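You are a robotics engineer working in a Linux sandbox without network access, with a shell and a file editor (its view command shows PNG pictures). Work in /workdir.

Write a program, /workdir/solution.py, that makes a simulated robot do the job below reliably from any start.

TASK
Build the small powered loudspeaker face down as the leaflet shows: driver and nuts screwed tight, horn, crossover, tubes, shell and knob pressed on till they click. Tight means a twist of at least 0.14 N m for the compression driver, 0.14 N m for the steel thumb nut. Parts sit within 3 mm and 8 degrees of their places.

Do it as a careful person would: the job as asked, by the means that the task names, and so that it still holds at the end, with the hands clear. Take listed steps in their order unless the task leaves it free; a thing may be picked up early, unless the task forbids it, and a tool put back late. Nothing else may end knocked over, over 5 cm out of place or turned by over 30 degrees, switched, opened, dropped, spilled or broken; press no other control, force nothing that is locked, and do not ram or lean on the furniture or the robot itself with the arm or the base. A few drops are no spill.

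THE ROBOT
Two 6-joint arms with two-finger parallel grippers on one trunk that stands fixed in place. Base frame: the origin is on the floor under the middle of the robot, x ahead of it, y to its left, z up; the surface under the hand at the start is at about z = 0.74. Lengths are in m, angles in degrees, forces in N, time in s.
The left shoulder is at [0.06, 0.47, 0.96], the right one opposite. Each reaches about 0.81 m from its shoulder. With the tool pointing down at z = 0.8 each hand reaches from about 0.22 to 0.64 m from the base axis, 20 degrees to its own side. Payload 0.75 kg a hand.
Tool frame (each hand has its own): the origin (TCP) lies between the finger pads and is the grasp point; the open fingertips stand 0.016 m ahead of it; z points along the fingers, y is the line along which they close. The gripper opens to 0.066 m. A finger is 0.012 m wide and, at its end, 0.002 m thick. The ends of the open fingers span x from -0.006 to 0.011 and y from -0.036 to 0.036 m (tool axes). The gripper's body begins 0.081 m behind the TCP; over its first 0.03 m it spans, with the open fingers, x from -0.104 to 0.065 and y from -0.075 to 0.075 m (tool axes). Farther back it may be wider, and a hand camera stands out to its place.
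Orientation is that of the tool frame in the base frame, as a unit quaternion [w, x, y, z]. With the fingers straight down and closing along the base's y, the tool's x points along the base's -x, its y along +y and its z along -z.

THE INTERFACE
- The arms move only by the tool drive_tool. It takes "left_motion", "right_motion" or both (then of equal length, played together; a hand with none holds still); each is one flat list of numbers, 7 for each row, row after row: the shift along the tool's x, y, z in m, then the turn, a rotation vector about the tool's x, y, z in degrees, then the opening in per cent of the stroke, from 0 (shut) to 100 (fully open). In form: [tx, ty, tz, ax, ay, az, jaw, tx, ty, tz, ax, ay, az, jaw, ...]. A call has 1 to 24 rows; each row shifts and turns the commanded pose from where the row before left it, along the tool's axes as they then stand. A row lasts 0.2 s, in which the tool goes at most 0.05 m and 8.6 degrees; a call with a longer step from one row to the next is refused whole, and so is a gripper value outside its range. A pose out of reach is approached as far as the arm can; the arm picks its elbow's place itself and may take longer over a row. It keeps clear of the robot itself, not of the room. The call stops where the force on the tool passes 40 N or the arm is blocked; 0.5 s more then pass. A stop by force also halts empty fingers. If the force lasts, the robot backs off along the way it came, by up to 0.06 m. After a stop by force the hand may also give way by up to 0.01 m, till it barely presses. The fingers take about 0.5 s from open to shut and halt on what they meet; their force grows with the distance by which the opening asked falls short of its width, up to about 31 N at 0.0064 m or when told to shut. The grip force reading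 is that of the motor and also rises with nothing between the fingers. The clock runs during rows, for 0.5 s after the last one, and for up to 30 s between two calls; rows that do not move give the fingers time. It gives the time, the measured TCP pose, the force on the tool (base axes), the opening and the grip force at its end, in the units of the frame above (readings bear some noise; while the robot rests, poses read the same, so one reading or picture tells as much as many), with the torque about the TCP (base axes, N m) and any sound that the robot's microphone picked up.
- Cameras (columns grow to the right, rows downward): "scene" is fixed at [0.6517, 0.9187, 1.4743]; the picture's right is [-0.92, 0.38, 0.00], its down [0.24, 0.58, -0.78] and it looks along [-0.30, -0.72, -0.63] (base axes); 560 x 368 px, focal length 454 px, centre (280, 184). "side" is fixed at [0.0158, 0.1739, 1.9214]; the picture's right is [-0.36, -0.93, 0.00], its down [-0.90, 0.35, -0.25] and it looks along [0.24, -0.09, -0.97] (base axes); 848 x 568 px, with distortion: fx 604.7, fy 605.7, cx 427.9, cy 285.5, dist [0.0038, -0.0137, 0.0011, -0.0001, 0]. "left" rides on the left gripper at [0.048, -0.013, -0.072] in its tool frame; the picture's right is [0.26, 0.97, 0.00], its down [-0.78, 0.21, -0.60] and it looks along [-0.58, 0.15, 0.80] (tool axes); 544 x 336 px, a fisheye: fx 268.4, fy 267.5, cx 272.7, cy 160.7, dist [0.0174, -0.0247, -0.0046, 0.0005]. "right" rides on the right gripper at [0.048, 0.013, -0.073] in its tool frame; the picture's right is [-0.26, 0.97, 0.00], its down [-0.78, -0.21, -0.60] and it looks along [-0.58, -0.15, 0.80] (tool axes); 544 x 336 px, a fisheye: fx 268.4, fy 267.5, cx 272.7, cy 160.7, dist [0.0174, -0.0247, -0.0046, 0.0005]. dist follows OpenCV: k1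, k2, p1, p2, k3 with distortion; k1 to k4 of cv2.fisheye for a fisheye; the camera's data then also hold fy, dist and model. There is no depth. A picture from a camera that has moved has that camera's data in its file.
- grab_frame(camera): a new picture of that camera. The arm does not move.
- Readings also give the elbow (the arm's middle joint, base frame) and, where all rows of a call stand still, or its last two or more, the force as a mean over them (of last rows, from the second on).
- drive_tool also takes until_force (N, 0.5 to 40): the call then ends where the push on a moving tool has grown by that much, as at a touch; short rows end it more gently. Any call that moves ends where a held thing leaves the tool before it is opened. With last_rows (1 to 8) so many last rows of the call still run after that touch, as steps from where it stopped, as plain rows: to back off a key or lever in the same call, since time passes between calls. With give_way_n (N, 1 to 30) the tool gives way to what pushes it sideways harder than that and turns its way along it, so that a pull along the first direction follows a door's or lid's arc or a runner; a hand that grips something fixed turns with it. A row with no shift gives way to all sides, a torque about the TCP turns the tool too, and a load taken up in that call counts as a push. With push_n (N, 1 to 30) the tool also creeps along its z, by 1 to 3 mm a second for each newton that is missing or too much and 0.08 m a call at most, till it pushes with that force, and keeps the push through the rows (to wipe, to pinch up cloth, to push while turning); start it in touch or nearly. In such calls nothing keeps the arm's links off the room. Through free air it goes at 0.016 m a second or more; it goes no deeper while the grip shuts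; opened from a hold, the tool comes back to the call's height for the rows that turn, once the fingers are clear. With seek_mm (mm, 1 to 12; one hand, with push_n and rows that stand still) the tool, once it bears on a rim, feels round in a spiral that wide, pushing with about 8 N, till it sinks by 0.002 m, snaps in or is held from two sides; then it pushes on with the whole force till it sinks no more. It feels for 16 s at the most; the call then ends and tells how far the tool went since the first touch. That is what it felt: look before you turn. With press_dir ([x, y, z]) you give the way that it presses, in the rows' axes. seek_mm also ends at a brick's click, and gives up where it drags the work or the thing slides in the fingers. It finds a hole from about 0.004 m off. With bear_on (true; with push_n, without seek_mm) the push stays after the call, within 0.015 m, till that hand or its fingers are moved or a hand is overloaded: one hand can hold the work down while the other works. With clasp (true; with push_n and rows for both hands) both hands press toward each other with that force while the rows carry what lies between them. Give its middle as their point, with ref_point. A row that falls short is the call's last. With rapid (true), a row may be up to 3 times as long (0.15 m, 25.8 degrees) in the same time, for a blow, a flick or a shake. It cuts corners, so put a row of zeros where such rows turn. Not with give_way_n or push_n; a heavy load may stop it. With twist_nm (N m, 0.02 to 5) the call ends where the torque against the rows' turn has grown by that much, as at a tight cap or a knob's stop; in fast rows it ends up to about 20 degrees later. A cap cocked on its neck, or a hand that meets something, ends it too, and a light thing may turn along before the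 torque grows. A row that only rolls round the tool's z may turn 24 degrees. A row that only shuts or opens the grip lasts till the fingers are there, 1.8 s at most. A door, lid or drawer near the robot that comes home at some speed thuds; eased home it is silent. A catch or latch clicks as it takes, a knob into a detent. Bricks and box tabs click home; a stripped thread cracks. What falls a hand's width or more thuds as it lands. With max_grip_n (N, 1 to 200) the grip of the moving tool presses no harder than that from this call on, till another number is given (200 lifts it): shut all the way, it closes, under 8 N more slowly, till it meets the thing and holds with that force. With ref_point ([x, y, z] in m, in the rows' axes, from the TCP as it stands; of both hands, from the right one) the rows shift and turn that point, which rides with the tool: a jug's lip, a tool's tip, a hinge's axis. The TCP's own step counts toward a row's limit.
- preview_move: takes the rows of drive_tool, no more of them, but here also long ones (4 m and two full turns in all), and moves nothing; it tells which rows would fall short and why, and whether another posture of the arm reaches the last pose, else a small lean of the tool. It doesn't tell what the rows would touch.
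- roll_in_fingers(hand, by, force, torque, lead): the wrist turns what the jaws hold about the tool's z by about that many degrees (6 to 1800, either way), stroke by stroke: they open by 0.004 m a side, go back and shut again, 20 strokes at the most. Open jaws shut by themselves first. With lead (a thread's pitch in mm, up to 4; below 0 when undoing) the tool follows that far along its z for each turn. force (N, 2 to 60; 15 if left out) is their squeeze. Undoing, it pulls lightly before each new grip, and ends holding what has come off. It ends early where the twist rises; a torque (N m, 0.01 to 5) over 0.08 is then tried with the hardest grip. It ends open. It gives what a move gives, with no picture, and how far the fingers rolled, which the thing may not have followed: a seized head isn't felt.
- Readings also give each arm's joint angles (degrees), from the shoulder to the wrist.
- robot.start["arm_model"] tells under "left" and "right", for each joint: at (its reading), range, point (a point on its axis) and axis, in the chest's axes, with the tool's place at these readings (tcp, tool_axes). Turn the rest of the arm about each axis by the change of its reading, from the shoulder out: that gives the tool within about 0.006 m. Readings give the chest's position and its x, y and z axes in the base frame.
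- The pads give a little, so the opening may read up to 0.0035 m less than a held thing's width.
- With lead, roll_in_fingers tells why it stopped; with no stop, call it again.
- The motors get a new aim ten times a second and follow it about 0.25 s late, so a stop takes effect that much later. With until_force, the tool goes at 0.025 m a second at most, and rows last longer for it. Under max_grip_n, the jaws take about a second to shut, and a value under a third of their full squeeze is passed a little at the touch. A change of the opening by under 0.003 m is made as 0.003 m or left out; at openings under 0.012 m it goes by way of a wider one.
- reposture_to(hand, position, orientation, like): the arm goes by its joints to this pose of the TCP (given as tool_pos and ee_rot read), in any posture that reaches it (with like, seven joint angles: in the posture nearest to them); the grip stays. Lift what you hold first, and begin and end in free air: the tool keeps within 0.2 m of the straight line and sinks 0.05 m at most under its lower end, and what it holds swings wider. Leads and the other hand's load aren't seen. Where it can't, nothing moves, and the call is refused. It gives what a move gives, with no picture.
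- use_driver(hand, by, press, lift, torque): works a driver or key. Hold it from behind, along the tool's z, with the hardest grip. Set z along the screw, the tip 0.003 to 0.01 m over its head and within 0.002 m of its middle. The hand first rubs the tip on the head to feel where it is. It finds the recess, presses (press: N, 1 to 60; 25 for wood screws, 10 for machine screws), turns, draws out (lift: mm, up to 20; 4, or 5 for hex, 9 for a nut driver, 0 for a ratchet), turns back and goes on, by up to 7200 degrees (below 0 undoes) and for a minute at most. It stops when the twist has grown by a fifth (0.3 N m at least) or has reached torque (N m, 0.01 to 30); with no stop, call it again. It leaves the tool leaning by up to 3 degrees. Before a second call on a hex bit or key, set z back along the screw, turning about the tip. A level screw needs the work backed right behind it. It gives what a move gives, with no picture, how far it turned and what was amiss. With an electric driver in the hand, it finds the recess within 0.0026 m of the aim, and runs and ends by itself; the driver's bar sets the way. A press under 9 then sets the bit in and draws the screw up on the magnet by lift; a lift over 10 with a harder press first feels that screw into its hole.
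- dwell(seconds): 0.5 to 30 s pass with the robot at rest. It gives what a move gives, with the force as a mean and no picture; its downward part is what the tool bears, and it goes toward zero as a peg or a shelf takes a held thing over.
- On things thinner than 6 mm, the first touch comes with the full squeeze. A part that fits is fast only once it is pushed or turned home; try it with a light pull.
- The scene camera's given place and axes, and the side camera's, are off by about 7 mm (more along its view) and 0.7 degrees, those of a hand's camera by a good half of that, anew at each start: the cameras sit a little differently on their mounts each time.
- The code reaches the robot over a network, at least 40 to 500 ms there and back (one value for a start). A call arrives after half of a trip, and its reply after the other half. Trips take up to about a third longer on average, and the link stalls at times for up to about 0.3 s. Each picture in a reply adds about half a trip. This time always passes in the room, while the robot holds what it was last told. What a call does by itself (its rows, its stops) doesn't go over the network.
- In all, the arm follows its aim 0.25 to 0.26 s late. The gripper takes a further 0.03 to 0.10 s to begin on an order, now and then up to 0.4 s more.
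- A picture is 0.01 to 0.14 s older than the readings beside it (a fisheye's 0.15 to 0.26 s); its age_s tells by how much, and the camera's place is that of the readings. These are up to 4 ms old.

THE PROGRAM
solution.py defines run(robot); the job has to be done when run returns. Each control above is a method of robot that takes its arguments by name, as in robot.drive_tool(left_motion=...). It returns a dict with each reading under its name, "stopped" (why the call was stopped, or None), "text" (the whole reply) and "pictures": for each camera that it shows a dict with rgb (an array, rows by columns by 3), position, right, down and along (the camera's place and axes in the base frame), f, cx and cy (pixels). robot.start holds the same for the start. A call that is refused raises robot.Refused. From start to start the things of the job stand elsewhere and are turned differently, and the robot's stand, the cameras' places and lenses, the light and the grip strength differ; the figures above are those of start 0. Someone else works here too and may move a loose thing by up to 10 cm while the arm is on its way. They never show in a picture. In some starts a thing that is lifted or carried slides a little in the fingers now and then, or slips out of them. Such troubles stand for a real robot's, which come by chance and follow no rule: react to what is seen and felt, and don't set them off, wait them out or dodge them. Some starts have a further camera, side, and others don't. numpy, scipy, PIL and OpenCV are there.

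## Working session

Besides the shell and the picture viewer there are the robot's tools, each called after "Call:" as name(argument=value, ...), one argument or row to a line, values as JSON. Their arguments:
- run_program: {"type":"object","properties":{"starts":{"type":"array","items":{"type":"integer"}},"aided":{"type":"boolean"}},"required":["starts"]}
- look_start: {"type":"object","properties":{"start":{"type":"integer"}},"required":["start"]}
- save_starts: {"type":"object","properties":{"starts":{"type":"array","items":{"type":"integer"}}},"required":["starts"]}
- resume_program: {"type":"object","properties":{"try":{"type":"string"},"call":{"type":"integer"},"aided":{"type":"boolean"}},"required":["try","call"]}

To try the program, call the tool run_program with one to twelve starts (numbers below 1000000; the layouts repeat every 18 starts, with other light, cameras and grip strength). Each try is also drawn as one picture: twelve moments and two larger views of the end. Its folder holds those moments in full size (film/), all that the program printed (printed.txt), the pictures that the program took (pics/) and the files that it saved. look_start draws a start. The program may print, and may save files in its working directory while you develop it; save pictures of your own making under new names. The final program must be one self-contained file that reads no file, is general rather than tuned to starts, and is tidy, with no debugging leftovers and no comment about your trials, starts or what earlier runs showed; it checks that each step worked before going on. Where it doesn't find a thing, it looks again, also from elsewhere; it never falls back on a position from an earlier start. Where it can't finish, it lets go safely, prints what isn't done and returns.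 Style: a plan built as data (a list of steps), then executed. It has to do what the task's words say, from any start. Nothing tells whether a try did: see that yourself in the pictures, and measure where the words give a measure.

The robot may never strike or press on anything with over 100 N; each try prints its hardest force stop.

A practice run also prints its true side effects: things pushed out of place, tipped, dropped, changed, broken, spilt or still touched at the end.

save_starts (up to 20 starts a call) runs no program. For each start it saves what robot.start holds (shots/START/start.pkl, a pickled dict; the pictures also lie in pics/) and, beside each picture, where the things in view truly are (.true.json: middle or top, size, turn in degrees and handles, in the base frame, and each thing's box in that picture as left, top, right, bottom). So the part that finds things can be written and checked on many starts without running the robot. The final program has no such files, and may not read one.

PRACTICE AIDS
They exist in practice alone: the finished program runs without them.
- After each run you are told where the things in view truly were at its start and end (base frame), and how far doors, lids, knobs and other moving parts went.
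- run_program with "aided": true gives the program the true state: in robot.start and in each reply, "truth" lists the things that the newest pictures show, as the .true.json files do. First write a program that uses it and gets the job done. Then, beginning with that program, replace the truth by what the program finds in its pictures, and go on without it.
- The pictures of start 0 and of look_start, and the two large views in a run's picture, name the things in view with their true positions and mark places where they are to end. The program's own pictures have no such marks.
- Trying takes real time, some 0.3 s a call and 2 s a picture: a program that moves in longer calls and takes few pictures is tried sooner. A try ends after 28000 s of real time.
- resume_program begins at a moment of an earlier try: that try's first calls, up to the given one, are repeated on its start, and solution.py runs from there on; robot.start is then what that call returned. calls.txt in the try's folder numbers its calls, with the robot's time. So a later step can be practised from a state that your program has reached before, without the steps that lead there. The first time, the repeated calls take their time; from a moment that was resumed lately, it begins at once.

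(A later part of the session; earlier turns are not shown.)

```bash
cd /workdir; cat src/j_planner.py
```

```text
# ---------------------------------------------------------------- planning

ROUND = 24
STEEPEST = 51
STOPOVER = 4.0
TURNING_SPARE = 8 * MM
FINGERTIPS = np.array([3.5, 0, 16]) * MM
HAND_CORNERS = np.array([(-104, 0, -81), (60, 0, -63), (75, 0, -83), (-1.6, 0, 11), (8.5, 0, 11)]) * MM


@dataclass(frozen=True)
class Handling:
    """How a part is held, in kg, mm and degrees: at which points, how far down the fingers, and from where.

    It looks the same after so many turns. With a length its ends look the same, too; keyed, they differ in use.
    """
    mass: float
    width: float
    points: tuple
    depth: float
    turns: int
    azimuths: tuple = (0,)
    tilt: int = 48
    slant: float = 0.0
    length: float = 0.0
    keyed: bool = False

    def opening(self, spare=18 * MM):
        return min(self.width * MM + spare, STROKE)

    @cached_property
    def ends(self):
        return [np.eye(4)] + [pose((0, 0, self.length * MM), about("y", 180))] * (self.length > 0)

    @cached_property
    def grips(self):
        """Tool poses in the part's frame, apart from its symmetries."""
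        return np.array([end @ pose(np.array(point) * MM, about("z", azimuth) @ about("x", self.slant))
                         @ pose(rotation=about("y", tilt) @ DOWN) @ pose((-2.5 * MM, 0, -self.depth * MM))
                         for end in self.ends[:1 + self.keyed] for point in self.points for azimuth in self.azimuths
                         for tilt in range(-self.tilt, self.tilt + 1, 8)])

    @cached_property
    def symmetries(self):
        return np.array([end @ flat_pose(0, 0, 0, 360 * i / self.turns)
                         for end in self.ends[:2 - self.keyed] for i in range(self.turns)])


HANDLING = {
    "woofer": Handling(0.55, 54, ((0, 0, 45),), 6, 4, tuple(range(0, 90, 15))),
    "nut": Handling(0.03, 21, ((0, 0, 17),), 9, ROUND, tilt=136),
    "crossover": Handling(0.05, 25, ((0, 0, 14),), 9, 2, (45, 60, 75, 90, 105, 120, 135)),
    "horn": Handling(0.06, 30, ((0, 0, 30),), 9, 2, tuple(range(0, 180, 15))),
    "driver": Handling(0.2, 52, ((0, 0, 17),), 8, ROUND, tilt=136),
    "tube": Handling(0.01, 26, ((0, 0, 40),), 9, ROUND, tilt=104, length=55),
    "shell": Handling(0.4, 45, ((5, 72, 84), (5, -72, 84)), 4, 1, (0, 180)),
    "amplifier": Handling(0.25, 44, ((-18, 0, 26),), 9, 1, (90, 270)),
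    "knob": Handling(0.01, 22, ((0, 0, 11),), 10, ROUND, tilt=136),
    "baffle": Handling(0.0, 5, tuple((x, y, 24) for x in (-20, 10) for y in (-86.7, 86.7)), 13.5, 1, (0, 180)),
}
# Holds that only serve to slide a part out of an awkward place.
MAKESHIFT = {
    "tube": Handling(0.0, 54, ((0, 0, 27.5),), 13, ROUND, (0,), 0, 90, 55),
    "amplifier": Handling(0.0, 46, ((-18, 0, 26),), 9, 1, (68, 79, 101, 112, 248, 259, 281, 292)),
    "shell": Handling(0.0, 12, ((171.5, 0, 62),), 9, 1, (90, 270)),
}


@dataclass
class Leg:
    """One carry: twin is a symmetry of the thing, in whose frame the tool takes it at grip and brings it to goal."""
    arm: Arm
    thing: Thing
    handling: Handling
    twin: np.ndarray
    grip: np.ndarray
    goal: np.ndarray
    cost: float
    last: bool = True


def cheapest(legs):
    return min(legs, key=lambda leg: leg.cost, default=None)


def stands(place):
    return abs(place[2, 2]) > 0.7


def level(place):
    """A round thing's pose, turned about its axis so that y is level if it lies."""
    return place if stands(place) else place @ flat_pose(0, 0, 0, np.degrees(np.arctan2(place[2, 1], place[2, 0])))


def resting(shape, tilt):
    """The pose of a shape that is tipped by so many degrees and set on the origin."""
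    corners = shape.corners @ about("y", tilt).T
    return pose((-(corners[:, 0].min() + corners[:, 0].max()) / 2, 0, -corners[:, 2].min()), about("y", tilt))


def upright_grip(thing, yaw):
    point = apply(thing.pose(), np.array(thing.handling.points[0]) * MM)
    return backed(pose(point, about("z", yaw) @ DOWN), (thing.handling.depth - 2) * MM)


def outline_of(thing):
    """Points round the thing as it is seen from above when it rests, in its own frame."""
    if thing.handling.turns == ROUND or not stands(thing.pose()):
        return thing.shape.corners
    hull = np.pad(cv2.convexHull(thing.shape.corners[:, :2].astype(np.float32))[:, 0], ((0, 0), (0, 1)))
    return np.vstack([along_line(a, b, 0.015)[:, :3] for a, b in zip(hull, np.roll(hull, 1, 0))] + [hull])


def slid(place, shifts):
    """A pose after each of some shifts in x, y and degrees about its own upright."""
    places = np.tile(place, (len(shifts), 1, 1))
    places[:, :3, :3] = Rotation.from_euler("z", shifts[:, 2:], degrees=True).as_matrix() @ place[:3, :3]
    places[:, :2, 3] += shifts[:, :2]
    return places


def gap_to(thing, places, points):
    """Least level distance of some points from an oblong thing at each of the places."""
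    local = (points[:, :2] - places[:, None, :2, 3]) @ places[:, :2, :2]
    return np.linalg.norm(np.maximum(np.abs(local) - thing.shape.corners[:, :2].max(0), 0), axis=-1).min(1)


def grid_of(*ranges):
    return np.array(list(itertools.product(*ranges)), float)


class Planner:
    """Chooses arms, grips and places on the table."""

    def __init__(self, arms, room):
        self.arms, self.room, self.chance = arms, room, np.random.default_rng(0)

    @staticmethod
    def strain(arm, tools, rise=0.0):
        """Cost of working at tool poses, with room to go up from them; with a rise, of joining parts there."""
        upward, cost = tools[..., 2, :3], np.full(tools.shape[:-2], np.inf)
        able = (upward[..., 2] < -np.cos(np.radians(STEEPEST))) & (np.abs(upward[..., 1]) < 0.25)
        able &= (upward @ HAND_CORNERS.T).min(-1) + tools[..., 2, 3] > TABLE + 6 * MM
        tools, upward = tools[able], upward[able]
        cost[able] = np.maximum(arm.kinematics.strain(tools), arm.kinematics.strain(lifted(tools, rise + 0.015)))
        cost[able] += 25 * np.abs(upward[:, 1]) + 4 * (rise > 0) * upward[:, 0] ** 2
        return cost

    def holds(self, arm, handling, places, rise=0.0):
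        """Least cost of each grip on a part at each of the places, whatever is around."""
        costs = [self.strain(arm, (some[:, None] @ handling.symmetries)[:, :, None] @ handling.grips, rise).min(1)
                 for some in np.array_split(places, len(places) // 100 + 1)]
        return np.vstack(costs)

    def choices(self, arm, handling, place, relief, wanted=True, rise=0.0):
        """For each wanted grip, the least cost of it on a part at a place, and the symmetric place that gives it."""
        places = place @ handling.symmetries
        tools = places[:, None] @ handling.grips
        cost = np.where(wanted, self.strain(arm, tools, rise), np.inf)
        able, cloud = np.isfinite(cost), hand_cloud(arm, handling.opening())
        cost[able] += np.max([relief.crowding(backed(tools[able], back), cloud) for back in (0, 0.02, 0.05)], 0)
        cost[able] += self.chance.uniform(0, 0.2, able.sum())
        return cost.min(0), places[cost.argmin(0)]

    def takes(self, thing, handling, relief):
        """For each arm the cost of each grip on the thing where it is, and the symmetry that goes with it."""
        own, result = Relief([(thing.shape, thing.pose())]), {}
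        here = level(thing.pose()) if handling.turns == ROUND else thing.pose()
        for arm in self.arms:
            cost, places = self.choices(arm, handling, here, relief)
            cost[own.clearance(places @ handling.grips, hand_cloud(arm, handling.opening()), 2 * MM) < 0.4 * MM] = np.inf
            result[arm] = cost, inverse(thing.pose()) @ places
        return result

    def legs(self, thing, handling, takes, goal, relief, rise=0.0):
        """The best carry to a goal for each arm that has one."""
        for arm, (cost, twins) in takes.items():
            more, places = self.choices(arm, handling, goal, relief, np.isfinite(cost), rise)
            i = np.argmin(cost + more)
            if np.isfinite(more[i]):
                yield Leg(arm, thing, handling, twins[i], handling.grips[i], places[i], cost[i] + more[i])

    def spots(self, thing, relief):
        """Some poses in which the thing may rest on the table, with a cost for being cramped or far."""
        handling, free, upward = thing.handling, self.room.free(relief), thing.pose()[2, 2]
        grid = grid_of(np.arange(0.22, 0.7, 0.015), np.arange(-0.63, 0.64, 0.015))
        grid = grid[free[cells_of(grid)] > 0.03]
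        rests = [flat_pose(0, 0, 0, yaw) for yaw in np.arange(0, 360 / handling.turns, 15)]
        if handling.turns == ROUND and (upward < 0.7 or handling.length):
            rests = 4 * rests + [flat_pose(0, 0, 0, yaw) @ resting(thing.shape, 90) for yaw in range(0, 360, 20)]
        pairs = self.chance.permutation(len(grid) * len(rests))[:12000]
        places, outline = np.array(rests)[pairs % len(rests)], outline_of(thing)
        places[:, :3, 3] += np.c_[grid[pairs // len(rests)], np.full(len(pairs), TABLE)]
        room = free[cells_of(apply_all(places, np.vstack([outline, outline / 2])))].min(1)
        places, room = places[room > 0.015][:900], room[room > 0.015][:900]
        far = np.linalg.norm(places[:, :2, 3] - thing.pose()[:2, 3], axis=1)
        return places, (np.maximum(0.04 - room, 0) / 0.015) ** 2 + 2 * far

    def route(self, thing, goal, rise, ghosts=()):
        """The first carry on the best way to a goal, which may lead over places on the table.

        With ghosts the thing is only put aside for now, where it can be taken when these bodies have come.
        """
        handling, relief, aside = thing.handling, self.room.relief(thing), bool(ghosts)
        takes = self.takes(thing, handling, relief)
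        found = [] if aside else list(self.legs(thing, handling, takes, goal, relief, rise))
        if min((leg.cost for leg in found), default=np.inf) < 7 + 4 * (handling.length > 0):
            return cheapest(found)
        then = self.room.relief(thing, ghosts) if aside else relief
        places, price = self.spots(thing, then)
        if not len(places):
            return cheapest(found)
        holds = {arm: self.holds(arm, handling, places) for arm in self.arms}
        onward = {arm: self.holds(arm, handling, goal[None], rise)[0] if aside
                  else self.choices(arm, handling, goal, relief, rise=rise)[0] for arm in self.arms}
        for _ in range(3):
            later = np.min([(holds[arm] + onward[arm]).min(1) for arm in self.arms], 0) + price + STOPOVER
            onward = {arm: np.vstack([onward[arm], holds[arm] + later[:, None]]).min(0) for arm in self.arms}
        total = np.min([(holds[arm] + takes[arm][0]).min(1) for arm in self.arms], 0)
        total += np.minimum(later, price + 60 if aside else np.inf)
        for i in np.argsort(total)[:60]:
            if total[i] >= min((leg.cost - 1 for leg in found), default=np.inf):
                break
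            for leg in self.legs(thing, handling, takes, places[i], relief):
                rest = min((self.choices(arm, handling, places[i], then)[0] + onward[arm]).min() for arm in self.arms)
                leg.cost, leg.last = leg.cost + min(rest, 60) + price[i] + STOPOVER, False
                found.append(leg)
        return cheapest(found)

    def slide(self, thing):
        """A short way over the table, by a makeshift hold, to where the thing can be taken properly."""
        handling, relief = MAKESHIFT.get(thing.kind, thing.handling), self.room.relief(thing)
        takes, free, outline = self.takes(thing, handling, relief), self.room.free(relief), outline_of(thing)
        shifts = grid_of(*[np.arange(-0.09, 0.091, 0.015)] * 2, (-40, -20, 0, 20, 40))
        room = [free[cells_of(apply_all(slid(thing.pose(), share * shifts), outline))].min(1) for share in (0, 0.3, 0.65, 1)]
        places = slid(thing.pose(), shifts)
        cost = np.min([self.holds(arm, thing.handling, places).min(1) for arm in self.arms], 0)
        cost += 15 * np.hypot(*shifts[:, :2].T) + np.maximum(0.05 - room[-1], 0) / 0.01
        cost[np.min(room, 0) < np.minimum(room[0], 0.012)] = np.inf
        for i in np.argsort(cost)[:min(80, np.isfinite(cost).sum())]:
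            if min(self.choices(arm, thing.handling, level(places[i]), relief)[0].min() for arm in self.arms) < 8:
                leg = self.slide_to(thing, handling, takes, places[i], relief)
                if leg:
                    return leg
        return None

    def slide_to(self, thing, handling, takes, goal, relief):
        """The best way to slide a thing to a goal without turning it over."""
        legs = []
        for arm, (cost, twins) in takes.items():
            tools, able = goal @ twins @ handling.grips, np.isfinite(cost)
            cost = cost + self.strain(arm, tools)
            cost[able] += relief.crowding(tools[able], hand_cloud(arm, handling.opening()))
            i = np.argmin(cost)
            if np.isfinite(cost[i]):
                legs.append(Leg(arm, thing, handling, twins[i], handling.grips[i], goal @ twins[i], cost[i]))
        return cheapest(legs)

    def set_down(self, arm):
        """The best place on the table for what the arm holds."""
        thing, relief = arm.held, self.room.relief(arm.held)
        places, price = self.spots(thing, relief)
        places = (places[:, None] @ thing.handling.symmetries).reshape(-1, 4, 4)
        tools = places @ inverse(thing.local())
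        cost = self.strain(arm, tools) + price.repeat(len(thing.handling.symmetries))
        best = np.argsort(cost)[:200]
        cost = cost[best] + relief.crowding(tools[best], hand_cloud(arm, thing.handling.opening()))
        if not np.isfinite(cost).any():
            raise Trouble(f"there is no place to set the {thing.kind} down")
        return places[best[np.argmin(cost)]]

    def share_out(self, steps, baffle, ghosts=()):
        """For each step the loose thing that suits it, if there is one, and the cost of bringing it in one carry."""
        result = {}
        for kind in dict.fromkeys(step.kind for step in steps):
            loose = [thing for thing in self.room.things if thing.kind == kind and not thing.parent]
            wanted = [step for step in steps if step.kind == kind][:len(loose)]
            cost = np.zeros((len(wanted), len(loose)))
            for j, thing in enumerate(loose):
                takes = self.takes(thing, thing.handling, self.room.relief(thing, ghosts))
                for i, step in enumerate(wanted):
                    site = (baffle @ step.nominal())[None]
                    cost[i, j] = min(20, *((takes[arm][0] + self.holds(arm, thing.handling, site, step.rise * MM)).min()
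                                           for arm in self.arms))
            result.update({wanted[i]: (loose[j], cost[i, j]) for i, j in zip(*linear_sum_assignment(cost))})
        return result

    def upright(self, points):
        """Least cost of a tool that points straight down at each point, with room above it."""
        tools = np.tile(pose(rotation=DOWN), (len(points), 1, 1))
        tools[:, :3, 3] = points + 0.02 * UP
        stretch = np.min([arm.kinematics.stretch(tools) for arm in self.arms], 0)
        return np.where(stretch < REACH - 4 * MM, (np.maximum(stretch - 0.565, 0) / 0.015) ** 2, np.inf)

    def effort(self, places, steps):
        """How awkward the steps are with the baffle at each of some places."""
        cost = np.zeros(len(places))
        for step in sorted(steps, key=lambda step: not step.thread):
            able, handling = np.flatnonzero(np.isfinite(cost)), HANDLING[step.kind]
            sites = places[able] @ step.nominal()
            if step.thread:
                cost[able] += 0.6 * self.upright(sites[:, :3, 3] + 0.025 * UP)
            elif handling.mass > 0.1:
                for thing in [t for t in self.room.things if t.kind == step.kind]:
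                    arm = min(self.arms, key=lambda a: norm(a.kinematics.shoulder - thing.pose()[:3, 3]))
                    cost[able] += 0.6 * self.holds(arm, handling, sites, step.rise * MM).min(1)
        return cost

    def station(self, baffle, steps, stuck):
        """The best place for the baffle from which the steps can be done, and the things in its way."""
        here, outline = baffle.pose(), outline_of(baffle)
        shifts = grid_of(np.arange(-0.264, 0.1, 0.012), np.arange(-0.195, 0.2, 0.015), np.arange(-40, 41, 10))
        places = slid(here, shifts)
        inside = cv2.distanceTransform(self.room.top.astype(np.uint8), cv2.DIST_L2, 5) * CELL
        core = inside[cells_of(apply_all(places, outline * (0.85, 0.72, 0)))].min(1)
        able = (core > 0) & (self.room.ground[cells_of(apply_all(places, outline * (1.2, 1.25, 0)))].max(1) < TABLE + MM)
        cost = 8 * np.hypot(*shifts[:, :2].T) + np.abs(shifts[:, 2]) / 30 + np.maximum(0.035 - core, 0) / 0.012
        cost[able] += self.effort(places[able], steps)
        able &= np.isfinite(cost)
        shifts, places, cost, blocked = shifts[able], places[able], cost[able], {}
        for thing in [t for t in self.room.things if t.root() is not baffle and able.any()]:
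            points = apply(thing.pose(), outline_of(thing))
            gaps = [gap_to(baffle, slid(here, share * shifts), points) for share in (0, 0.3, 0.65, 1)]
            blocked[thing] = np.min(gaps[1:], 0) < np.minimum(0.012, gaps[0] - 3 * MM)
            size = thing.shape.size
            cost += np.where(blocked[thing], np.inf if thing in stuck else 0.5 + 20 * size,
                             np.maximum(0.3 * size - 0.05 - gaps[-1], 0) / 0.015)
        if np.isfinite(cost).any():
            best = np.argmin(cost)
            return places[best], [thing for thing in blocked if blocked[thing][best]]
        if len(steps) == 1:
            raise Trouble("there is no place for the baffle within reach")
        return self.station(baffle, steps[:-1], stuck)

    def viewpoint(self, arm, point, distance, unlike=()):
        """A tool pose from which the camera sees a point from about this distance, and not along the given lines."""
        seat = arm.camera_seat()
        sight = seat[:3, :3] @ unit((0, -0.27, 1))
        turns = [about("z", azimuth) @ about("y", tilt) @ DOWN for azimuth in range(0, 360, 15) for tilt in range(-40, 41, 10)]
        tools = np.array([pose(point - r @ (seat[:3, 3] + distance * sight), r) for r in turns])
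        lines = tools[:, :3, :3] @ sight
        cost = arm.kinematics.strain(tools) + 8 * (lines[:, 2] + 1) + 3 * (tools[:, 0, 0] + 1)
        cost += np.degrees(np.abs(arm.kinematics.solve(tools) - arm.q)).max(1) / 60
        for line in unlike:
            cost += 6 * np.exp(-np.square(np.linalg.norm(lines - line, axis=1) / 0.4))
        able = np.flatnonzero(np.isfinite(cost))
        cost[able[self.room.relief().clearance(tools[able], hand_cloud(arm, STROKE), 20 * MM) < 0.02]] = np.inf
        return tools[np.argmin(cost)], cost.min()

    def stroke(self, thing):
        """The arm that can roll furthest round an upright thing, the yaw at which it begins, and how far it gets."""
        relief, best = self.room.relief(but=thing), (None, 0.0, 0.0)
        yaws = np.arange(0, 360, 10.0)
        tools = np.array([upright_grip(thing, yaw) for yaw in yaws])
        for arm in self.arms:
            order = np.argsort(arm.kinematics.solve(tools)[:, 5])
            free = np.isfinite(arm.kinematics.strain(lifted(tools, 0.012)))
            free &= np.isfinite(relief.crowding(tools, hand_cloud(arm, thing.handling.opening(TURNING_SPARE))))
            for is_free, run in itertools.groupby(order, key=lambda i: free[i]):
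                run = list(run)
                span = 10.0 * (len(run) - 1) - arm.kinematics.stretch(tools[0])
                if is_free and span > best[2]:
                    best = arm, yaws[run[0]], span
        return best

    def poke(self, arm, point, rim):
        """The best pose of the shut fingers with their tips on a circle round a point, and its cost."""
        tools = np.array([pose(point, about("z", azimuth)) @ pose((side * rim, 0, 0), about("y", tilt) @ DOWN)
                          @ pose(-FINGERTIPS) for azimuth, tilt, side in grid_of(range(0, 360, 15), range(-24, 25, 8), SIDES)])
        cost = self.strain(arm, tools, 0.01)
        cost += self.room.relief().crowding(lifted(tools, 0.022), hand_cloud(arm, 0.0))
        return tools[np.argmin(cost)], cost.min()
```

```bash
cd /workdir; cat dev/harness.py dev/lg.py src/c_parts.py
```

```text
"""dev harness: logging wrapper, truth helpers"""
from lib import *
NAMES={'speaker baffle':'baffle','woofer':'woofer','amplifier plate':'amplifier','tweeter horn':'horn','compression driver':'driver','crossover board':'crossover','steel thumb nut':'nut','yellow volume knob':'knob','red port tube':'tube','rear shell':'shell'}
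def true_pose(t):
    x,y,z=t['centre']; n=NAMES[t['name']]
    if n=='tube' and t['tilt']>45: return flat_pose(x,y,z,t['yaw'])@pose(rotation=about('x',90))@pose((0,0,-.0275))
    T=flat_pose(x,y,t['foot_top_z'][0] if t['foot_top_z'][0]>.742 else .74,t['yaw'])
    return T@pose((-.015,0,0)) if n=='shell' else T
def start_truth(s):
    th={}
    for c in('side','scene','left','right'):
        for t in json.load(open(f'/workdir/shots/{s%18}/pics/000_{c}.true.json'))['things']:
            if t['name'] in NAMES: th[(t['name'],tuple(t['centre']))]=t
    return [(NAMES[t['name']],true_pose(t)) for t in th.values()]
def start_no(): return int(os.getcwd().split('start')[-1].split('_')[0])
def truth_of(rep):
    t=rep.get('truth') or []
    return t['things'] if isinstance(t,dict) else t
LOG=None
def log(*a):
    global LOG
    if LOG is None: LOG=open('log.txt','a')
    print(*a,file=LOG,flush=True)
import re,signal
LIMIT=[1500]
def _dog(*a): raise RuntimeError('watchdog')
try: signal.signal(signal.SIGVTALRM,_dog)
except ValueError: pass
def extra(text):
    return ' | '.join(l for l in text.split('\n') if l and not re.match(r'(stopped in|left_|right_|chest|clock|left joints allow|right joints allow|truth)',l))[:600]
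class Rec:
    def __init__(s,robot,n=0):
        s.r=robot; s.log=[]; s.start=robot.start; s.Refused=robot.Refused; s.n=n; s.truth=truth_of(robot.start)
    def __getattr__(s,name):
        if name.startswith('__'): raise AttributeError(name)
        def f(**kw):
            signal.setitimer(signal.ITIMER_VIRTUAL,0)
            if s.n>LIMIT[0]: raise RuntimeError('call limit')
            r=getattr(s.r,name)(**kw); s.n+=1; signal.setitimer(signal.ITIMER_VIRTUAL,200)
            if name=='grab_frame':
                with open('calls.pkl','ab') as fh: pickle.dump((s.n,name,kw,{'pictures':r['pictures'],'truth':truth_of(r)}),fh)
            else:
                with open('calls.pkl','ab') as fh: pickle.dump((s.n,name,kw,{k:v for k,v in r.items() if k not in('pictures','truth')},[(a.load,a.pushing) for a in getattr(s,'arms',[])]),fh)
            if name=='grab_frame': s.truth=truth_of(r)
            else:
                h=kw.get('hand') or ('left' if 'left_motion' in kw else 'right')
                o={k:(len(v)//7 if k.endswith('motion') else np.round(v,2).tolist() if not isinstance(v,str) else v) for k,v in kw.items()}
                log(f"  #{s.n} t={r.get('clock')} {name} {o} pos={r.get(h+'_tool_pos')} F={r.get(h+'_wrist_force')} M={r.get(h+'_moment')} w={r.get(h+'_grip_width')} g={r.get(h+'_finger_force')} {'STOP '+str(r['stopped']) if r['stopped'] else ''} {extra(r['text'])}")
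            return r
        return f
def fmt(T): 
    return f"({T[0,3]*1e3:.1f},{T[1,3]*1e3:.1f},{T[2,3]*1e3:.1f}) yaw {yaw_of(T):.1f} tilt {angle_between(T[:3,2],UP):.1f}"
def true_room(room,things):
    b=[t for t in things if t.kind=='baffle'][0].pose()
    X,Y=np.meshgrid(CORNER[0]+CELL*np.arange(CELLS[0]),CORNER[1]+CELL*np.arange(CELLS[1]),indexing='ij')
    room.top=(X>max(b[0,3]-.26,.19))&(X<b[0,3]+.3)&(Y>-.54)&(Y<.66)
    lx=b[0,3]+.19
    room.ground=np.maximum(room.ground,np.where((X>lx)&(abs(Y-b[1,3])<.28),np.minimum(.745+(X-lx)*1.4,1.01),0)).astype(np.float32)
    room.top&=room.ground<.741
def show_room(room,f=None,extra=()):
    h=room.relief().heights; im=cv2.applyColorMap(np.clip((h-.74)/.13*255,0,255).astype(np.uint8),cv2.COLORMAP_TURBO)
    im[(h<.741)&room.top]=(200,230,200)
    for t,T in extra:
        p=apply(T,outline_of(t)); im[cells_of(p)]=0; cv2.polylines(im,[cv2.convexHull(np.stack(cells_of(p)[::-1],1).astype(np.int32))],True,(0,0,0))
    im=im[130:450,150:800][::-1,::-1].copy()
    if f: cv2.imwrite(f,im)
    return im

def rel(a,b): return (step_of(inverse(a)@b)*[1e3,1e3,1e3,57.3,57.3,57.3]).round(1)
def versus(robot,t):
    """estimate minus truth: x,y,z(foot),yaw, true tilt"""
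    c=[u for u in getattr(robot,'truth',[]) if NAMES.get(u['name'])==t.kind]
    if not c: return ''
    T=t.pose(); P=apply(T,t.shape.corners); mid=apply(T,(t.shape.corners.min(0)+t.shape.corners.max(0))/2)
    u=min(c,key=lambda u:norm(mid-u['centre'])); d=(mid-u['centre'])*1e3; h=HANDLING[t.kind]
    return f"[{d[0]:.0f},{d[1]:.0f},{d[2]:.0f}"+(f",{wrap(yaw_of(T)-u['yaw'],360/h.turns):.0f}d" if h.turns<ROUND else '')+(f" tilt {angle_between(T[:3,2],UP):.0f}/{u['tilt']}" if u['tilt'] not in(0,90) or t.parent is not None and not isinstance(t.parent,Thing) else '')+']'
_absorb=Eyes.absorb
def absorb(self,arm,picture,*a,**k):
    t=time.process_time(); r=_absorb(self,arm,picture,*a,**k); n=getattr(self.robot,'n',0)
    os.makedirs('fit',exist_ok=True); cv2.imwrite(f'fit/{n:04d}_{arm.hand}.jpg',draw(picture,r.seen.values()),[cv2.IMWRITE_JPEG_QUALITY,85])
    pickle.dump((arm.hand,arm.camera(),arm.pose(),arm.opening,[(u.kind,u.pose(),u is arm.held,u.parent is not None) for u in self.things],getattr(self.robot,'truth',[]),picture.data),open(f'fit/{n:04d}.pkl','wb'))
    log(f"  #{n} look {arm.hand} {time.process_time()-t:.1f}s",' '.join(f'{t.kind[:4]}:{e.support():.2f}/{e.weight.sum():.0f}{versus(self.robot,t)}' for t,e in r.seen.items()))
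    return r
Eyes.absorb=absorb
def brief(v):
    if isinstance(v,Leg): return f'Leg({v.arm.hand} {v.thing.kind} tilt {angle_between(-(v.thing.pose()@v.twin@v.grip)[:3,2],UP):.0f} from {fmt(v.thing.pose())} to {fmt(v.goal)} cost {v.cost:.1f} last={v.last})'
    if isinstance(v,Arm): return v.hand
    if isinstance(v,Thing): return v.kind
    if isinstance(v,Step): return v.name
    if isinstance(v,list) and v and isinstance(v[0],Step): return v[0].name
    if isinstance(v,np.ndarray) and v.shape==(4,4): return fmt(v)
    if isinstance(v,(float,int,str)): return str(v)
    return '_'
def trace(cls,*names):
    for name in names:
        def wrapped(self,*a,_f=getattr(cls,name),_n=name,**k):
            log(f'{_n}',' '.join(brief(v) for v in a)); return _f(self,*a,**k)
        setattr(cls,name,wrapped)
Worker=Fitter; trace(Porter,'carry','lay','drag','restation','unblock'); trace(Scout,'take_stock'); trace(Fitter,'seat','screw','fit','press_on','release')
_let=Worker.let_go
def let_go(arm,parent,anchor,spread):
    log('let_go: held vs anchor',rel((parent.pose() if parent else np.eye(4))@anchor,arm.held.pose())); return _let(arm,parent,anchor,spread)
Porter.let_go=staticmethod(let_go)
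def holders(w): return (w.eyes,*w.arms)
def save(w,tag=''):
    r=w.eyes.robot; w.n=r.n; st=w.start; w.start=None
    for o in holders(w): o.robot=None
    pickle.dump(w,open(f'cp{r.n}.pkl','wb')); log('CHECKPOINT',r.n,tag)
    for o in holders(w): o.robot=r
    w.start=st
def restore(robot,f):
    w=pickle.load(open(f,'rb')); r=Rec(robot,w.n); r.arms=w.arms
    for o in holders(w): o.robot=r
    return w
_persist=Fitter.persist
def persist(self,action,steps):
    save(self,action.__name__+' '+steps[0].name); return _persist(self,action,steps)
Fitter.persist=persist
def dev_run(robot,resume=None,until=None):
    """the whole job, or from a checkpoint; until = name of first step not to do"""
    import traceback
    try:
        if resume: w=restore(robot,resume)
        else:
            pickle.dump(dict(robot.start),open('start.pkl','wb')); r=Rec(robot); w=Fitter(r); r.arms=w.arms; w.take_over(); tr=start_truth(start_no()); E=[]
            for t in w.things:
                c=t.shape.corners.mean(0); d,T=min(((norm(apply(t.pose(),c)-apply(T,c)),T) for k,T in tr if k==t.kind),key=lambda x:x[0])
                E.append(f"{t.kind[:3]}{d*1e3:.0f}"+(f"/{wrap(yaw_of(t.pose())-yaw_of(T),360/t.handling.turns):.0f}" if t.handling.turns<ROUND else ''))
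            log('SURVEY',' '.join(E),[t.kind for t in w.missing]); show_room(w.room,'room.png')
        if until=='survey': return
        if not w.done and not w.placed: w.persist(w.restation,PLAN)
        for i,st in enumerate(PLAN):
            if st.name==until: break
            if st not in w.done: w.persist(w.fit,PLAN[i:])
        save(w,'end'); w.release()
        for a in w.arms: w.park(a)
        log('FINISHED',w.arms[0].reply['clock'],w.arms[1].reply['clock']); print('finished')
    except Exception: log('CRASH',traceback.format_exc()); print('crash')

_init=Picture.__init__
def init(self,data): _init(self,data); self.data=data
Picture.__init__=init
class Frame: pass
def frames(run,only=None):
    fs=[f for f in sorted(glob.glob(f'/workdir/runs/{run}/fit/*.pkl')) if '0000' not in f]; ps=[f for f in sorted(glob.glob(f'/workdir/runs/{run}/pics/*.png')) if '/000_' not in f]
    for i,f in enumerate(fs):
        n=int(f[-8:-4])
        if only is not None and n not in only: continue
        d=pickle.load(open(f,'rb')); F=Frame(); F.n=n; F.run=run; F.hand,F.camera,F.tool,F.opening,F.things,F.truth=d[:6]
        F.picture=Picture(d[6]) if len(d)>6 else load(ps[i]); v=inverse(F.camera); ap=pose((0,F.opening/2,0))
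        F.fingers=[(FINGER,v@F.tool@ap),(FINGER,v@F.tool@MIRROR@ap)]; F.bodies=[(k,v@T) for k,T,*_ in F.things]
        yield F
import lib; lib.log=lambda *a:log(*a); lib.rel=rel; lib.fmt=fmt
"""lg.py run from to [width]: compact log"""
import sys,re,os
run,a,b=sys.argv[1],int(sys.argv[2]),int(sys.argv[3]); W=int(sys.argv[4]) if len(sys.argv)>4 else 220; n=0
for l in open(f'/workdir/runs/{run}/log.txt'):
    m=re.match(r'\s+#(\d+)',l)
    if m: n=int(m.group(1))
    if a<=n<=b:
        l=l.rstrip().replace('drive_tool ','').replace("'",'').replace('_motion','').replace(', ',',').replace('; the commanded pose is now the measured one','')
        l=re.sub(r' t=[\d.]+| pos=\[[^\]]*\]','',l) if 'P' not in sys.argv else l
        l=re.sub(r'(\| )?stops so far.*','',l)
        if 'Q' in sys.argv and re.match(r'\s+#\d+ \{(left|right): \d+\} ',l) and 'STOP' not in l and re.search(r'g=[-\d.]+\s*$',l): continue
        if 'look' in l[:14]: l=' '.join(re.findall(r'^\s*#\d+|\w+:[\d.]+/\d+\[[^\]]*\]',l)[:int(os.environ.get('N',3))+1])
        print(l.strip()[:W])
# ---------------------------------------------------------------- parts

SIDES = (-1, 1)


def rail(back, foot, crest, length, top):
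    """A ridge on the baffle along y; its upright face is at x = back."""
    return np.array([(back + i * width, j * length / 2, z) for width, z in ((foot, 20), (crest, top))
                     for i, j in ((0, -1), (1, -1), (1, 1), (0, 1))])


def baffle_shape():
    shape = Shape().box("black", 0, 0, 290, 190, 0, 6.5).box("wood", 0, 0, 290, 190, 6.5, 20)
    shape.spot("black", -68, 0, 52, 20).box("black", 88, 0, 45.8, 65.8, 20, 20.1, edges=BOX_EDGES[4:8])
    for quarter in range(4):
        rim, seat = ((rail(134.6, 4.7, 0.8, 140, 27.9), rail(34.4, -3.6, -2, 60, 26.8)),
                     (rail(84.6, 4.7, 0.8, 240, 27.9), rail(44.4, -3.6, -2, 44, 26.8)))[quarter % 2]
        spin = about("z", 90 * quarter).T
        shape.hull("wood", rim @ spin).hull("black", seat @ spin + (88, 0, 0))
    for k in SIDES:
        shape.cone("steel", -68 + k * 50, k * 50, 1.9, 20, 38).cone("white", -68 + k * 50, -k * 50, 1.9, 20, 32)
        shape.cone("white", 24, k * 47, 5, 20, 25.2).cone("white", 24, k * 47, 1.7, 25.2, 33.5)
        shape.cone("black", 100, k * 64, 10.2, 20, 26.6)
    return shape


def woofer_shape():
    shape = Shape().box("plate", 0, 0, 120, 120, 0, 4.2).cone("black", 0, 0, 50.9, 4.2, 32, 20)
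    shape.cone("brass", 0, 0, 25, 32, 35.8).cone("black", 0, 0, 27, 35.8, 51.8).cone("brass", 0, 0, 25, 51.8, 55.8)
    strut = np.array([(r + d, y, z) for r, z in ((55.2, 4.2), (24.2, 35.6)) for d, y in ((-3, -6), (0, -6), (0, 6), (-3, 6))])
    for quarter in range(4):
        shape.hull("plate", strut @ about("z", 90 * quarter).T, [(1, 5), (2, 6), (1, 2)])
        shape.spot("steel", *(about("z", 90 * quarter) @ (50, 50, 0))[:2], 3.2, 4.2)
    return shape


def amplifier_shape():
    shape = Shape().box("plate", 0, 0, 176, 120, 11, 15).box("blue", -18, 0, 44, 80, 15, 33)
    shape.box("black", 0, 0, 110, 80, 0, 11, edges=())
    shape.cone("steel", 36.3, 26.3, 3, 15, 25.7).spot("steel", 36.3, 26.3, 5.9, 15).spot("black", 36.5, -28, 12.4, 15)
    for k in SIDES:
        shape.spot("steel", k * 77, 0, 3.2, 15)
    return shape


def horn_shape():
    shape = Shape().box("grey", 0, 0, 60, 80, 0, 3).box("grey", 0, 0, 52, 72, 3, 21.8, (22, 22))
    shape.cone("black", 0, 0, 15, 21.8, 36).cone("brass", 0, 0, 12.4, 36, 43.3)
    return shape.cone("brass", 0, 0, 12.4, 43.3, 44.9, 8.9).spot("black", 0, 0, 8.8, 45)


def crossover_shape():
    shape = Shape().box("green", 0, 0, 30, 110, 0, 1.7).cone("copper", 0, 0, 11.6, 1.7, 19)
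    shape.cone("green", 0, 0, 13.1, 19, 20)
    for k in SIDES:
        shape.box("yellow", 0, k * 27.2, 21.6, 10.8, 1.7, 13.4).spot("steel", 0, k * 47, 2.3, 1.7)
    return shape


def shell_shape():
    shape = Shape().box("orange", 171.5, 0, 9, 104, 51, 68)
    for k in SIDES:
        shape.box("shell", k * 105, 0, 80, 190, 88.5, 93).box("shell", 0, k * 72.5, 130, 45, 88.5, 93)
        shape.box("shell", 0, k * 92.5, 290, 5, 0, 88.5).box("shell", k * 142.5, 0, 5, 180, 0, 88.5)
        shape.cone("steel", k * 77, 0, 1.7, 93, 110).box("orange", 156, k * 46.5, 22, 11, 51, 68)
    return shape


SHAPES = {
    "baffle": baffle_shape(), "woofer": woofer_shape(), "amplifier": amplifier_shape(), "horn": horn_shape(),
    "crossover": crossover_shape(), "shell": shell_shape(),
    "driver": Shape().cone("steel", 0, 0, 24.4, 0, 11.6).cone("grey", 0, 0, 26, 11.6, 22.8).cone(
        "steel", 0, 0, 24.7, 22.8, 28),
    "nut": Shape().cone("steel", 0, 0, 7.5, 0, 12).cone("steel", 0, 0, 10.5, 12, 22).spot("bore", 0, 0, 2.6, 22),
    "knob": Shape().cone("yellow", 0, 0, 11, 0, 17),
    "tube": Shape().cone("red", 0, 0, 13.3, 0, 55).spot("black", 0, 0, 10.9, 0).spot("black", 0, 0, 10.7, 55),
}
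FINGER_TIP = [(-19.6, 5, -35), (18.5, 5, -35), (18.5, 24.1, -35), (-19.6, 24.1, -35),
              (-1.6, 0.1, 16), (8.5, 0.1, 16), (8.5, 1.7, 16), (-1.6, 1.7, 16)]
FINGER_ROOT = [(-32, 8, -66), (30, 8, -66), (30, 40, -66), (-32, 40, -66), *FINGER_TIP[:4]]
FINGER = Shape().hull("finger", FINGER_TIP, BOX_EDGES[4:]).hull("finger", FINGER_ROOT, [])
MIRROR = np.diag([1.0, -1.0, 1.0, 1.0])
```

```bash
cd /workdir; cat src/e_kinematics.py; N=1 python3 dev/lg.py 019_start18 470 515 260 P
```

```text
# ---------------------------------------------------------------- kinematics

DOWN = np.diag([-1.0, 1.0, -1.0])
TURNING = (0, 1, 3, 4, 5, 6)
REACH = 0.597


class Kinematics:
    """Six joints: base, shoulder, elbow, forearm roll, wrist and tool roll, in radians, alike for both arms."""

    def __init__(self, model, chest):
        points, at = np.array(model["point"]), np.radians(model["at"])
        self.shoulder = points[1] + chest
        self.signs = np.array([1, 1, 1, 1, 1, 1.0])
        self.signs[[0, 3, 5]] = np.sign(model["axis"][0][2])
        upper = points[3] - points[1]
        self.upper, self.fore = norm(upper), norm(points[5] - points[3])
        self.hand = norm(model["tcp"] - points[5])
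        self.crook = np.arcsin(upper @ about("z", np.degrees(at[0] * self.signs[0]))[:, 0] / self.upper) - at[1]
        self.limits = np.sort(np.radians(model["range"])[list(TURNING)] * self.signs[:, None], 1)

    def chain(self, q):
        """The tool's pose, and a point and the axis of each joint."""
        links = ((0, 0, 0), self.upper * np.array([np.sin(self.crook), 0, np.cos(self.crook)]), (0, 0, self.fore),
                 (0, 0, 0), (0, 0, self.hand), (0, 0, 0))
        rotation, position, points, axes = np.eye(3), self.shoulder, [], []
        for angle, axis, link in zip(q, np.eye(3)[[2, 1, 1, 2, 1, 2]], links):
            points.append(position)
            axes.append(rotation @ axis)
            rotation = rotation @ turn(axis * angle)
            position = position + rotation @ link
        return pose(position, rotation), np.array(points), np.array(axes)

    def forward(self, q):
        return self.chain(q)[0]

    def weight(self, q, load=0.0):
        """Torque of gravity on each joint, with a load in kg at the TCP."""
        tool, points, axes = self.chain(q)
        masses = np.array([0.8, 0.75, 0.8, load])
        centres = np.array([(points[1] + points[2]) / 2, (points[2] + points[4]) / 2,
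                            0.55 * points[4] + 0.45 * tool[:3, 3], tool[:3, 3]])
        borne = masses * (np.arange(6)[:, None] <= (1, 2, 4, 5))
        arms = borne @ centres - borne.sum(1)[:, None] * points
        return 9.81 * (axes[:, 1] * arms[:, 0] - axes[:, 0] * arms[:, 1])

    def wrist(self, tool):
        """From the shoulder to the wrist."""
        return tool[..., :3, 3] - self.hand * tool[..., :3, 2] - self.shoulder

    def stretch(self, tool):
        return np.linalg.norm(self.wrist(tool), axis=-1)

    def within(self, tool):
        """The pose, drawn level toward the shoulder as far as it is out of reach."""
        x, y, z = self.wrist(tool)
        spare = min(np.sqrt(REACH ** 2 - z * z) / np.hypot(x, y) - 1, 0)
        return pose((spare * x, spare * y, 0)) @ tool

    def solve(self, tool):
        """Joint angles with the elbow up and the forearm rolled least; a far pose gives a straight arm."""
        x, y, z = np.moveaxis(self.wrist(tool), -1, 0)
        base = np.arctan2(y, x)
        cosine = (x * x + y * y + z * z - self.upper ** 2 - self.fore ** 2) / (2 * self.upper * self.fore)
        bend = np.arccos(np.clip(cosine, -1, 1))
        lean = np.arctan2(np.hypot(x, y), z) - np.arctan2(self.fore * np.sin(bend), self.upper + self.fore * np.cos(bend))
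        across = np.stack([-np.sin(base), np.cos(base), 0 * base], -1)
        along = np.stack([np.cos(base) * np.sin(lean + bend), np.sin(base) * np.sin(lean + bend), np.cos(lean + bend)], -1)
        rest = np.stack([np.cross(across, along), across, along], -2) @ tool[..., :3, :3]
        side = np.where(rest[..., 0, 2] >= 0, 1.0, -1.0)
        return np.stack([base, lean - self.crook, bend + self.crook,
                         np.arctan2(side * rest[..., 1, 2], side * rest[..., 0, 2]),
                         side * np.arccos(np.clip(rest[..., 2, 2], -1, 1)),
                         np.arctan2(side * rest[..., 2, 1], -side * rest[..., 2, 0])], -1)

    def strain(self, tool):
        """How awkward tool poses are; infinite where they are out of reach or near a limit or a singular posture."""
        q, stretch = self.solve(tool), self.stretch(tool)
        margin = np.degrees(np.minimum(q - self.limits[:, 0], self.limits[:, 1] - q).min(-1))
        twist, bend = np.degrees(np.abs(q[..., 3])), np.degrees(q[..., 4])
        lean = np.degrees(np.arccos(np.clip(-tool[..., 2, 2], -1, 1)))
        cost = (np.maximum(stretch - 0.55, 0) / 0.025) ** 2 + (lean / 30) ** 2 + (twist / 45) ** 2
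        cost = cost + (np.maximum(30 - bend, 0) / 15) ** 2 + (np.maximum(20 - margin, 0) / 12) ** 2
        wrist = self.wrist(tool)
        ahead = (wrist[..., 0] > 0.03) & (np.hypot(wrist[..., 0], wrist[..., 1]) > 0.13)
        return np.where(ahead & (stretch < REACH) & (margin > 7) & (twist < 80) & (bend > 10), cost, np.inf)


def tool_of(reply, hand):
    w, x, y, z = reply[hand + "_ee_rot"]
    return pose(reply[hand + "_tool_pos"], Rotation.from_quat([x, y, z, w]).as_matrix())


#470 t=980.6 {left: 2} pos=[0.4043,0.0949,0.7917] F=[1.9,-1.7,1.3] M=[-0.04,-0.05,-0.06] w=0.029 g=0.0
#471 t=981.8 {left: 2} pos=[0.4049,0.0945,0.7905] F=[1.0,-2.0,0.0] M=[0.0,0.06,0.06] w=0.029 g=0.0
#472 t=983.1 {left: 1,max_grip_n: 17} pos=[0.4045,0.0954,0.7891] F=[1.0,-0.1,-0.3] M=[-0.06,-0.08,0.03] w=0.0185 g=15.8
#473 t=989.2 {left: 21,twist_nm: 0.1} pos=[0.4034,0.0959,0.7883] F=[-2.0,0.9,0.6] M=[-0.05,-0.01,0.03] w=0.0185 g=15.9
rolled 329 1316 0 [ 0.   0.1  2.4  0.1  0.2 -0. ]
#474 t=990.3 {left: 1,max_grip_n: 200} pos=[0.4034,0.0961,0.7883] F=[-1.0,0.3,0.5] M=[-0.09,0.02,0.07] w=0.0287 g=0.1
#475 t=994.5 {left: 17} pos=[0.4032,0.0955,0.7887] F=[-0.6,1.2,-0.6] M=[0.01,-0.01,-0.04] w=0.0287 g=0.0
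#476 baff:0.70/533[2,2,0,0d]
#477 t=996.2 {left: 2} pos=[0.4044,0.0962,0.7891] F=[1.5,-0.4,-1.2] M=[-0.06,-0.03,-0.02] w=0.0287 g=0.0
#478 t=997.4 {left: 2} pos=[0.4044,0.0939,0.7906] F=[1.0,-1.9,-2.1] M=[0.02,-0.04,0.02] w=0.0287 g=0.1
#479 t=998.6 {left: 2} pos=[0.4049,0.0956,0.7905] F=[0.1,0.1,-0.7] M=[-0.01,-0.04,-0.03] w=0.0287 g=0.1
#480 t=999.9 {left: 1,max_grip_n: 17} pos=[0.4044,0.0957,0.7905] F=[-0.3,-1.3,0.5] M=[0.01,0.04,0.02] w=0.0199 g=14.9
#481 t=1006.8 {left: 21,twist_nm: 0.1} pos=[0.4053,0.0959,0.7897] F=[2.1,-2.2,0.1] M=[-0.06,0.04,0.03] w=0.0189 g=14.8
rolled 329 1644 0 [0.1 0.1 1.8 0.  0.2 0. ]
#482 t=1007.9 {left: 1,max_grip_n: 200} pos=[0.4051,0.0962,0.7889] F=[1.9,-1.2,0.1] M=[0.01,0.05,0.03] w=0.0287 g=0.2
#483 t=1012.0 {left: 17} pos=[0.4038,0.0968,0.7891] F=[0.8,-0.3,0.2] M=[0.02,0.0,-0.03] w=0.0287 g=0.0
#484 baff:0.71/533[2,2,0,0d]
#485 t=1013.8 {left: 2} pos=[0.4055,0.0953,0.7909] F=[2.2,-1.4,-0.7] M=[0.02,-0.01,-0.03] w=0.0287 g=0.0
#486 t=1014.9 {left: 2} pos=[0.4035,0.098,0.7877] F=[-0.9,0.4,0.5] M=[0.06,-0.01,0.01] w=0.0287 g=0.0
#487 t=1016.0 {left: 2} pos=[0.4033,0.0963,0.7891] F=[0.5,-0.6,-0.9] M=[0.0,0.03,0.04] w=0.0287 g=0.2
#488 t=1017.5 {left: 1,max_grip_n: 17} pos=[0.4044,0.0953,0.7902] F=[2.1,-2.1,0.1] M=[0.06,-0.02,0.0] w=0.0196 g=14.7
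#489 t=1023.7 {left: 21,twist_nm: 0.1} pos=[0.4038,0.0966,0.7901] F=[2.4,-2.6,-2.6] M=[0.04,-0.02,0.05] w=0.0185 g=15.8
rolled 329 1974 0 [0.1 0.1 1.1 0.1 0.2 0. ]
#490 t=1024.8 {left: 1,max_grip_n: 200} pos=[0.4043,0.0958,0.7919] F=[1.6,-2.6,-0.6] M=[0.02,0.04,0.01] w=0.0287 g=0.1
#491 t=1028.9 {left: 17} pos=[0.404,0.0958,0.7923] F=[0.6,-0.9,-0.5] M=[0.03,-0.05,-0.03] w=0.0287 g=0.1
#492 baff:0.70/568[2,3,0,-0d]
#493 t=1030.6 {left: 2} pos=[0.4037,0.0964,0.788] F=[0.1,-0.4,0.7] M=[0.02,0.0,0.0] w=0.0287 g=0.0
#494 t=1031.8 {left: 2} pos=[0.4017,0.0967,0.7878] F=[1.9,-2.4,-1.4] M=[0.0,-0.01,0.03] w=0.0287 g=0.1
#495 t=1032.9 {left: 2} pos=[0.4022,0.0965,0.7905] F=[2.0,-2.6,-2.2] M=[0.02,0.01,0.01] w=0.0287 g=0.0
#496 t=1034.2 {left: 1,max_grip_n: 17} pos=[0.4024,0.097,0.7907] F=[1.4,-2.5,-0.8] M=[0.07,-0.06,0.01] w=0.0199 g=15.7
#497 t=1038.5 {left: 21,twist_nm: 0.1} pos=[0.4013,0.0986,0.7904] F=[1.2,0.2,1.0] M=[0.02,0.0,-0.17] w=0.0189 g=15.2 STOP stopped in row 17 (left hand): the torque grew by the amount asked
rolled 251 2225 1 [0.1 0.1 0.6 0.1 0.3 0. ]
#498 t=1039.6 {left: 1,max_grip_n: 200} pos=[0.4015,0.0985,0.7904] F=[0.0,-0.4,0.6] M=[-0.03,0.04,-0.05] w=0.0287 g=0.2
#499 t=1042.9 {left: 13} pos=[0.4009,0.0983,0.7904] F=[-0.3,-0.1,-0.6] M=[-0.04,-0.01,-0.02] w=0.0287 g=0.1
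#500 baff:0.70/540[2,2,0,-0d]
#501 t=1044.6 {left: 2} pos=[0.3986,0.1011,0.7808] F=[-3.2,1.4,2.7] M=[-0.07,0.05,-0.06] w=0.029 g=0.2
#502 t=1045.9 {left: 3} pos=[0.4022,0.0989,0.7869] F=[-0.3,-0.3,-2.0] M=[0.0,0.03,0.07] w=0.0287 g=0.0
#503 t=1047.0 {left: 2} pos=[0.4029,0.0964,0.7906] F=[2.7,-1.9,-1.4] M=[0.01,0.03,0.03] w=0.0287 g=0.2
#504 t=1048.2 {left: 1,max_grip_n: 200} pos=[0.4031,0.0965,0.7907] F=[2.5,-2.2,0.5] M=[0.08,-0.04,0.1] w=0.0192 g=33.1
#505 t=1054.3 {left: 24,twist_nm: 0.24} pos=[0.3993,0.0934,0.7913] F=[0.5,-1.6,-1.9] M=[-0.04,0.02,0.04] w=0.0 g=25.7 STOP stopped in row 21 (left hand): the held thing left the tool
rolled 39 2264 0 [0.1 0.1 0.6 0.2 0.3 0. ]
#506 t=1055.4 {left: 1,max_grip_n: 200} pos=[0.4004,0.093,0.791] F=[1.1,-0.8,-0.4] M=[0.01,0.05,-0.03] w=0.029 g=0.0
#507 t=1057.0 {left: 4} pos=[0.4001,0.0935,0.791] F=[0.7,-0.3,0.3] M=[-0.04,-0.02,-0.04] w=0.029 g=0.1
#508 baff:0.73/560[2,2,0,0d]
#509 t=1059.7 {left: 4} pos=[0.3991,0.1137,0.7807] F=[2.5,-2.5,-1.7] M=[0.02,0.05,-0.05] w=0.029 g=0.1
#510 t=1061.0 {left: 3} pos=[0.3991,0.1114,0.7891] F=[-0.4,-0.2,-1.4] M=[0.01,-0.02,-0.01] w=0.029 g=0.2
#511 t=1062.1 {left: 2} pos=[0.4018,0.1091,0.7886] F=[2.7,-2.9,-2.3] M=[0.02,0.03,-0.03] w=0.029 g=0.1
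#512 t=1063.2 {left: 1,max_grip_n: 200} pos=[0.4024,0.1089,0.7897] F=[2.1,-2.4,-1.1] M=[0.02,-0.02,-0.07] w=0.0 g=26.1
TROUBLE second woofer nut the fingers did not close on the nut
release
#513 t=1064.4 {left: 1,max_grip_n: 200} pos=[0.4019,0.11,0.7892] F=[2.7,-2.9,-0.6] M=[-0.02,0.06,0.02] w=0.0129 g=0.0
#514 t=1066.1 {left: 5} pos=[0.4017,0.1098,0.818] F=[-0.1,0.7,-2.0] M=[-0.03,-0.02,0.01] w=0.0129 g=0.1
#515 t=1068.2 {left: 7} pos=[0.4011,0.1091,0.9199] F=[0.2,0.3,-0.3] M=[0.0,0.03,-0.03] w=0.0129 g=0.1
take_stock _
```

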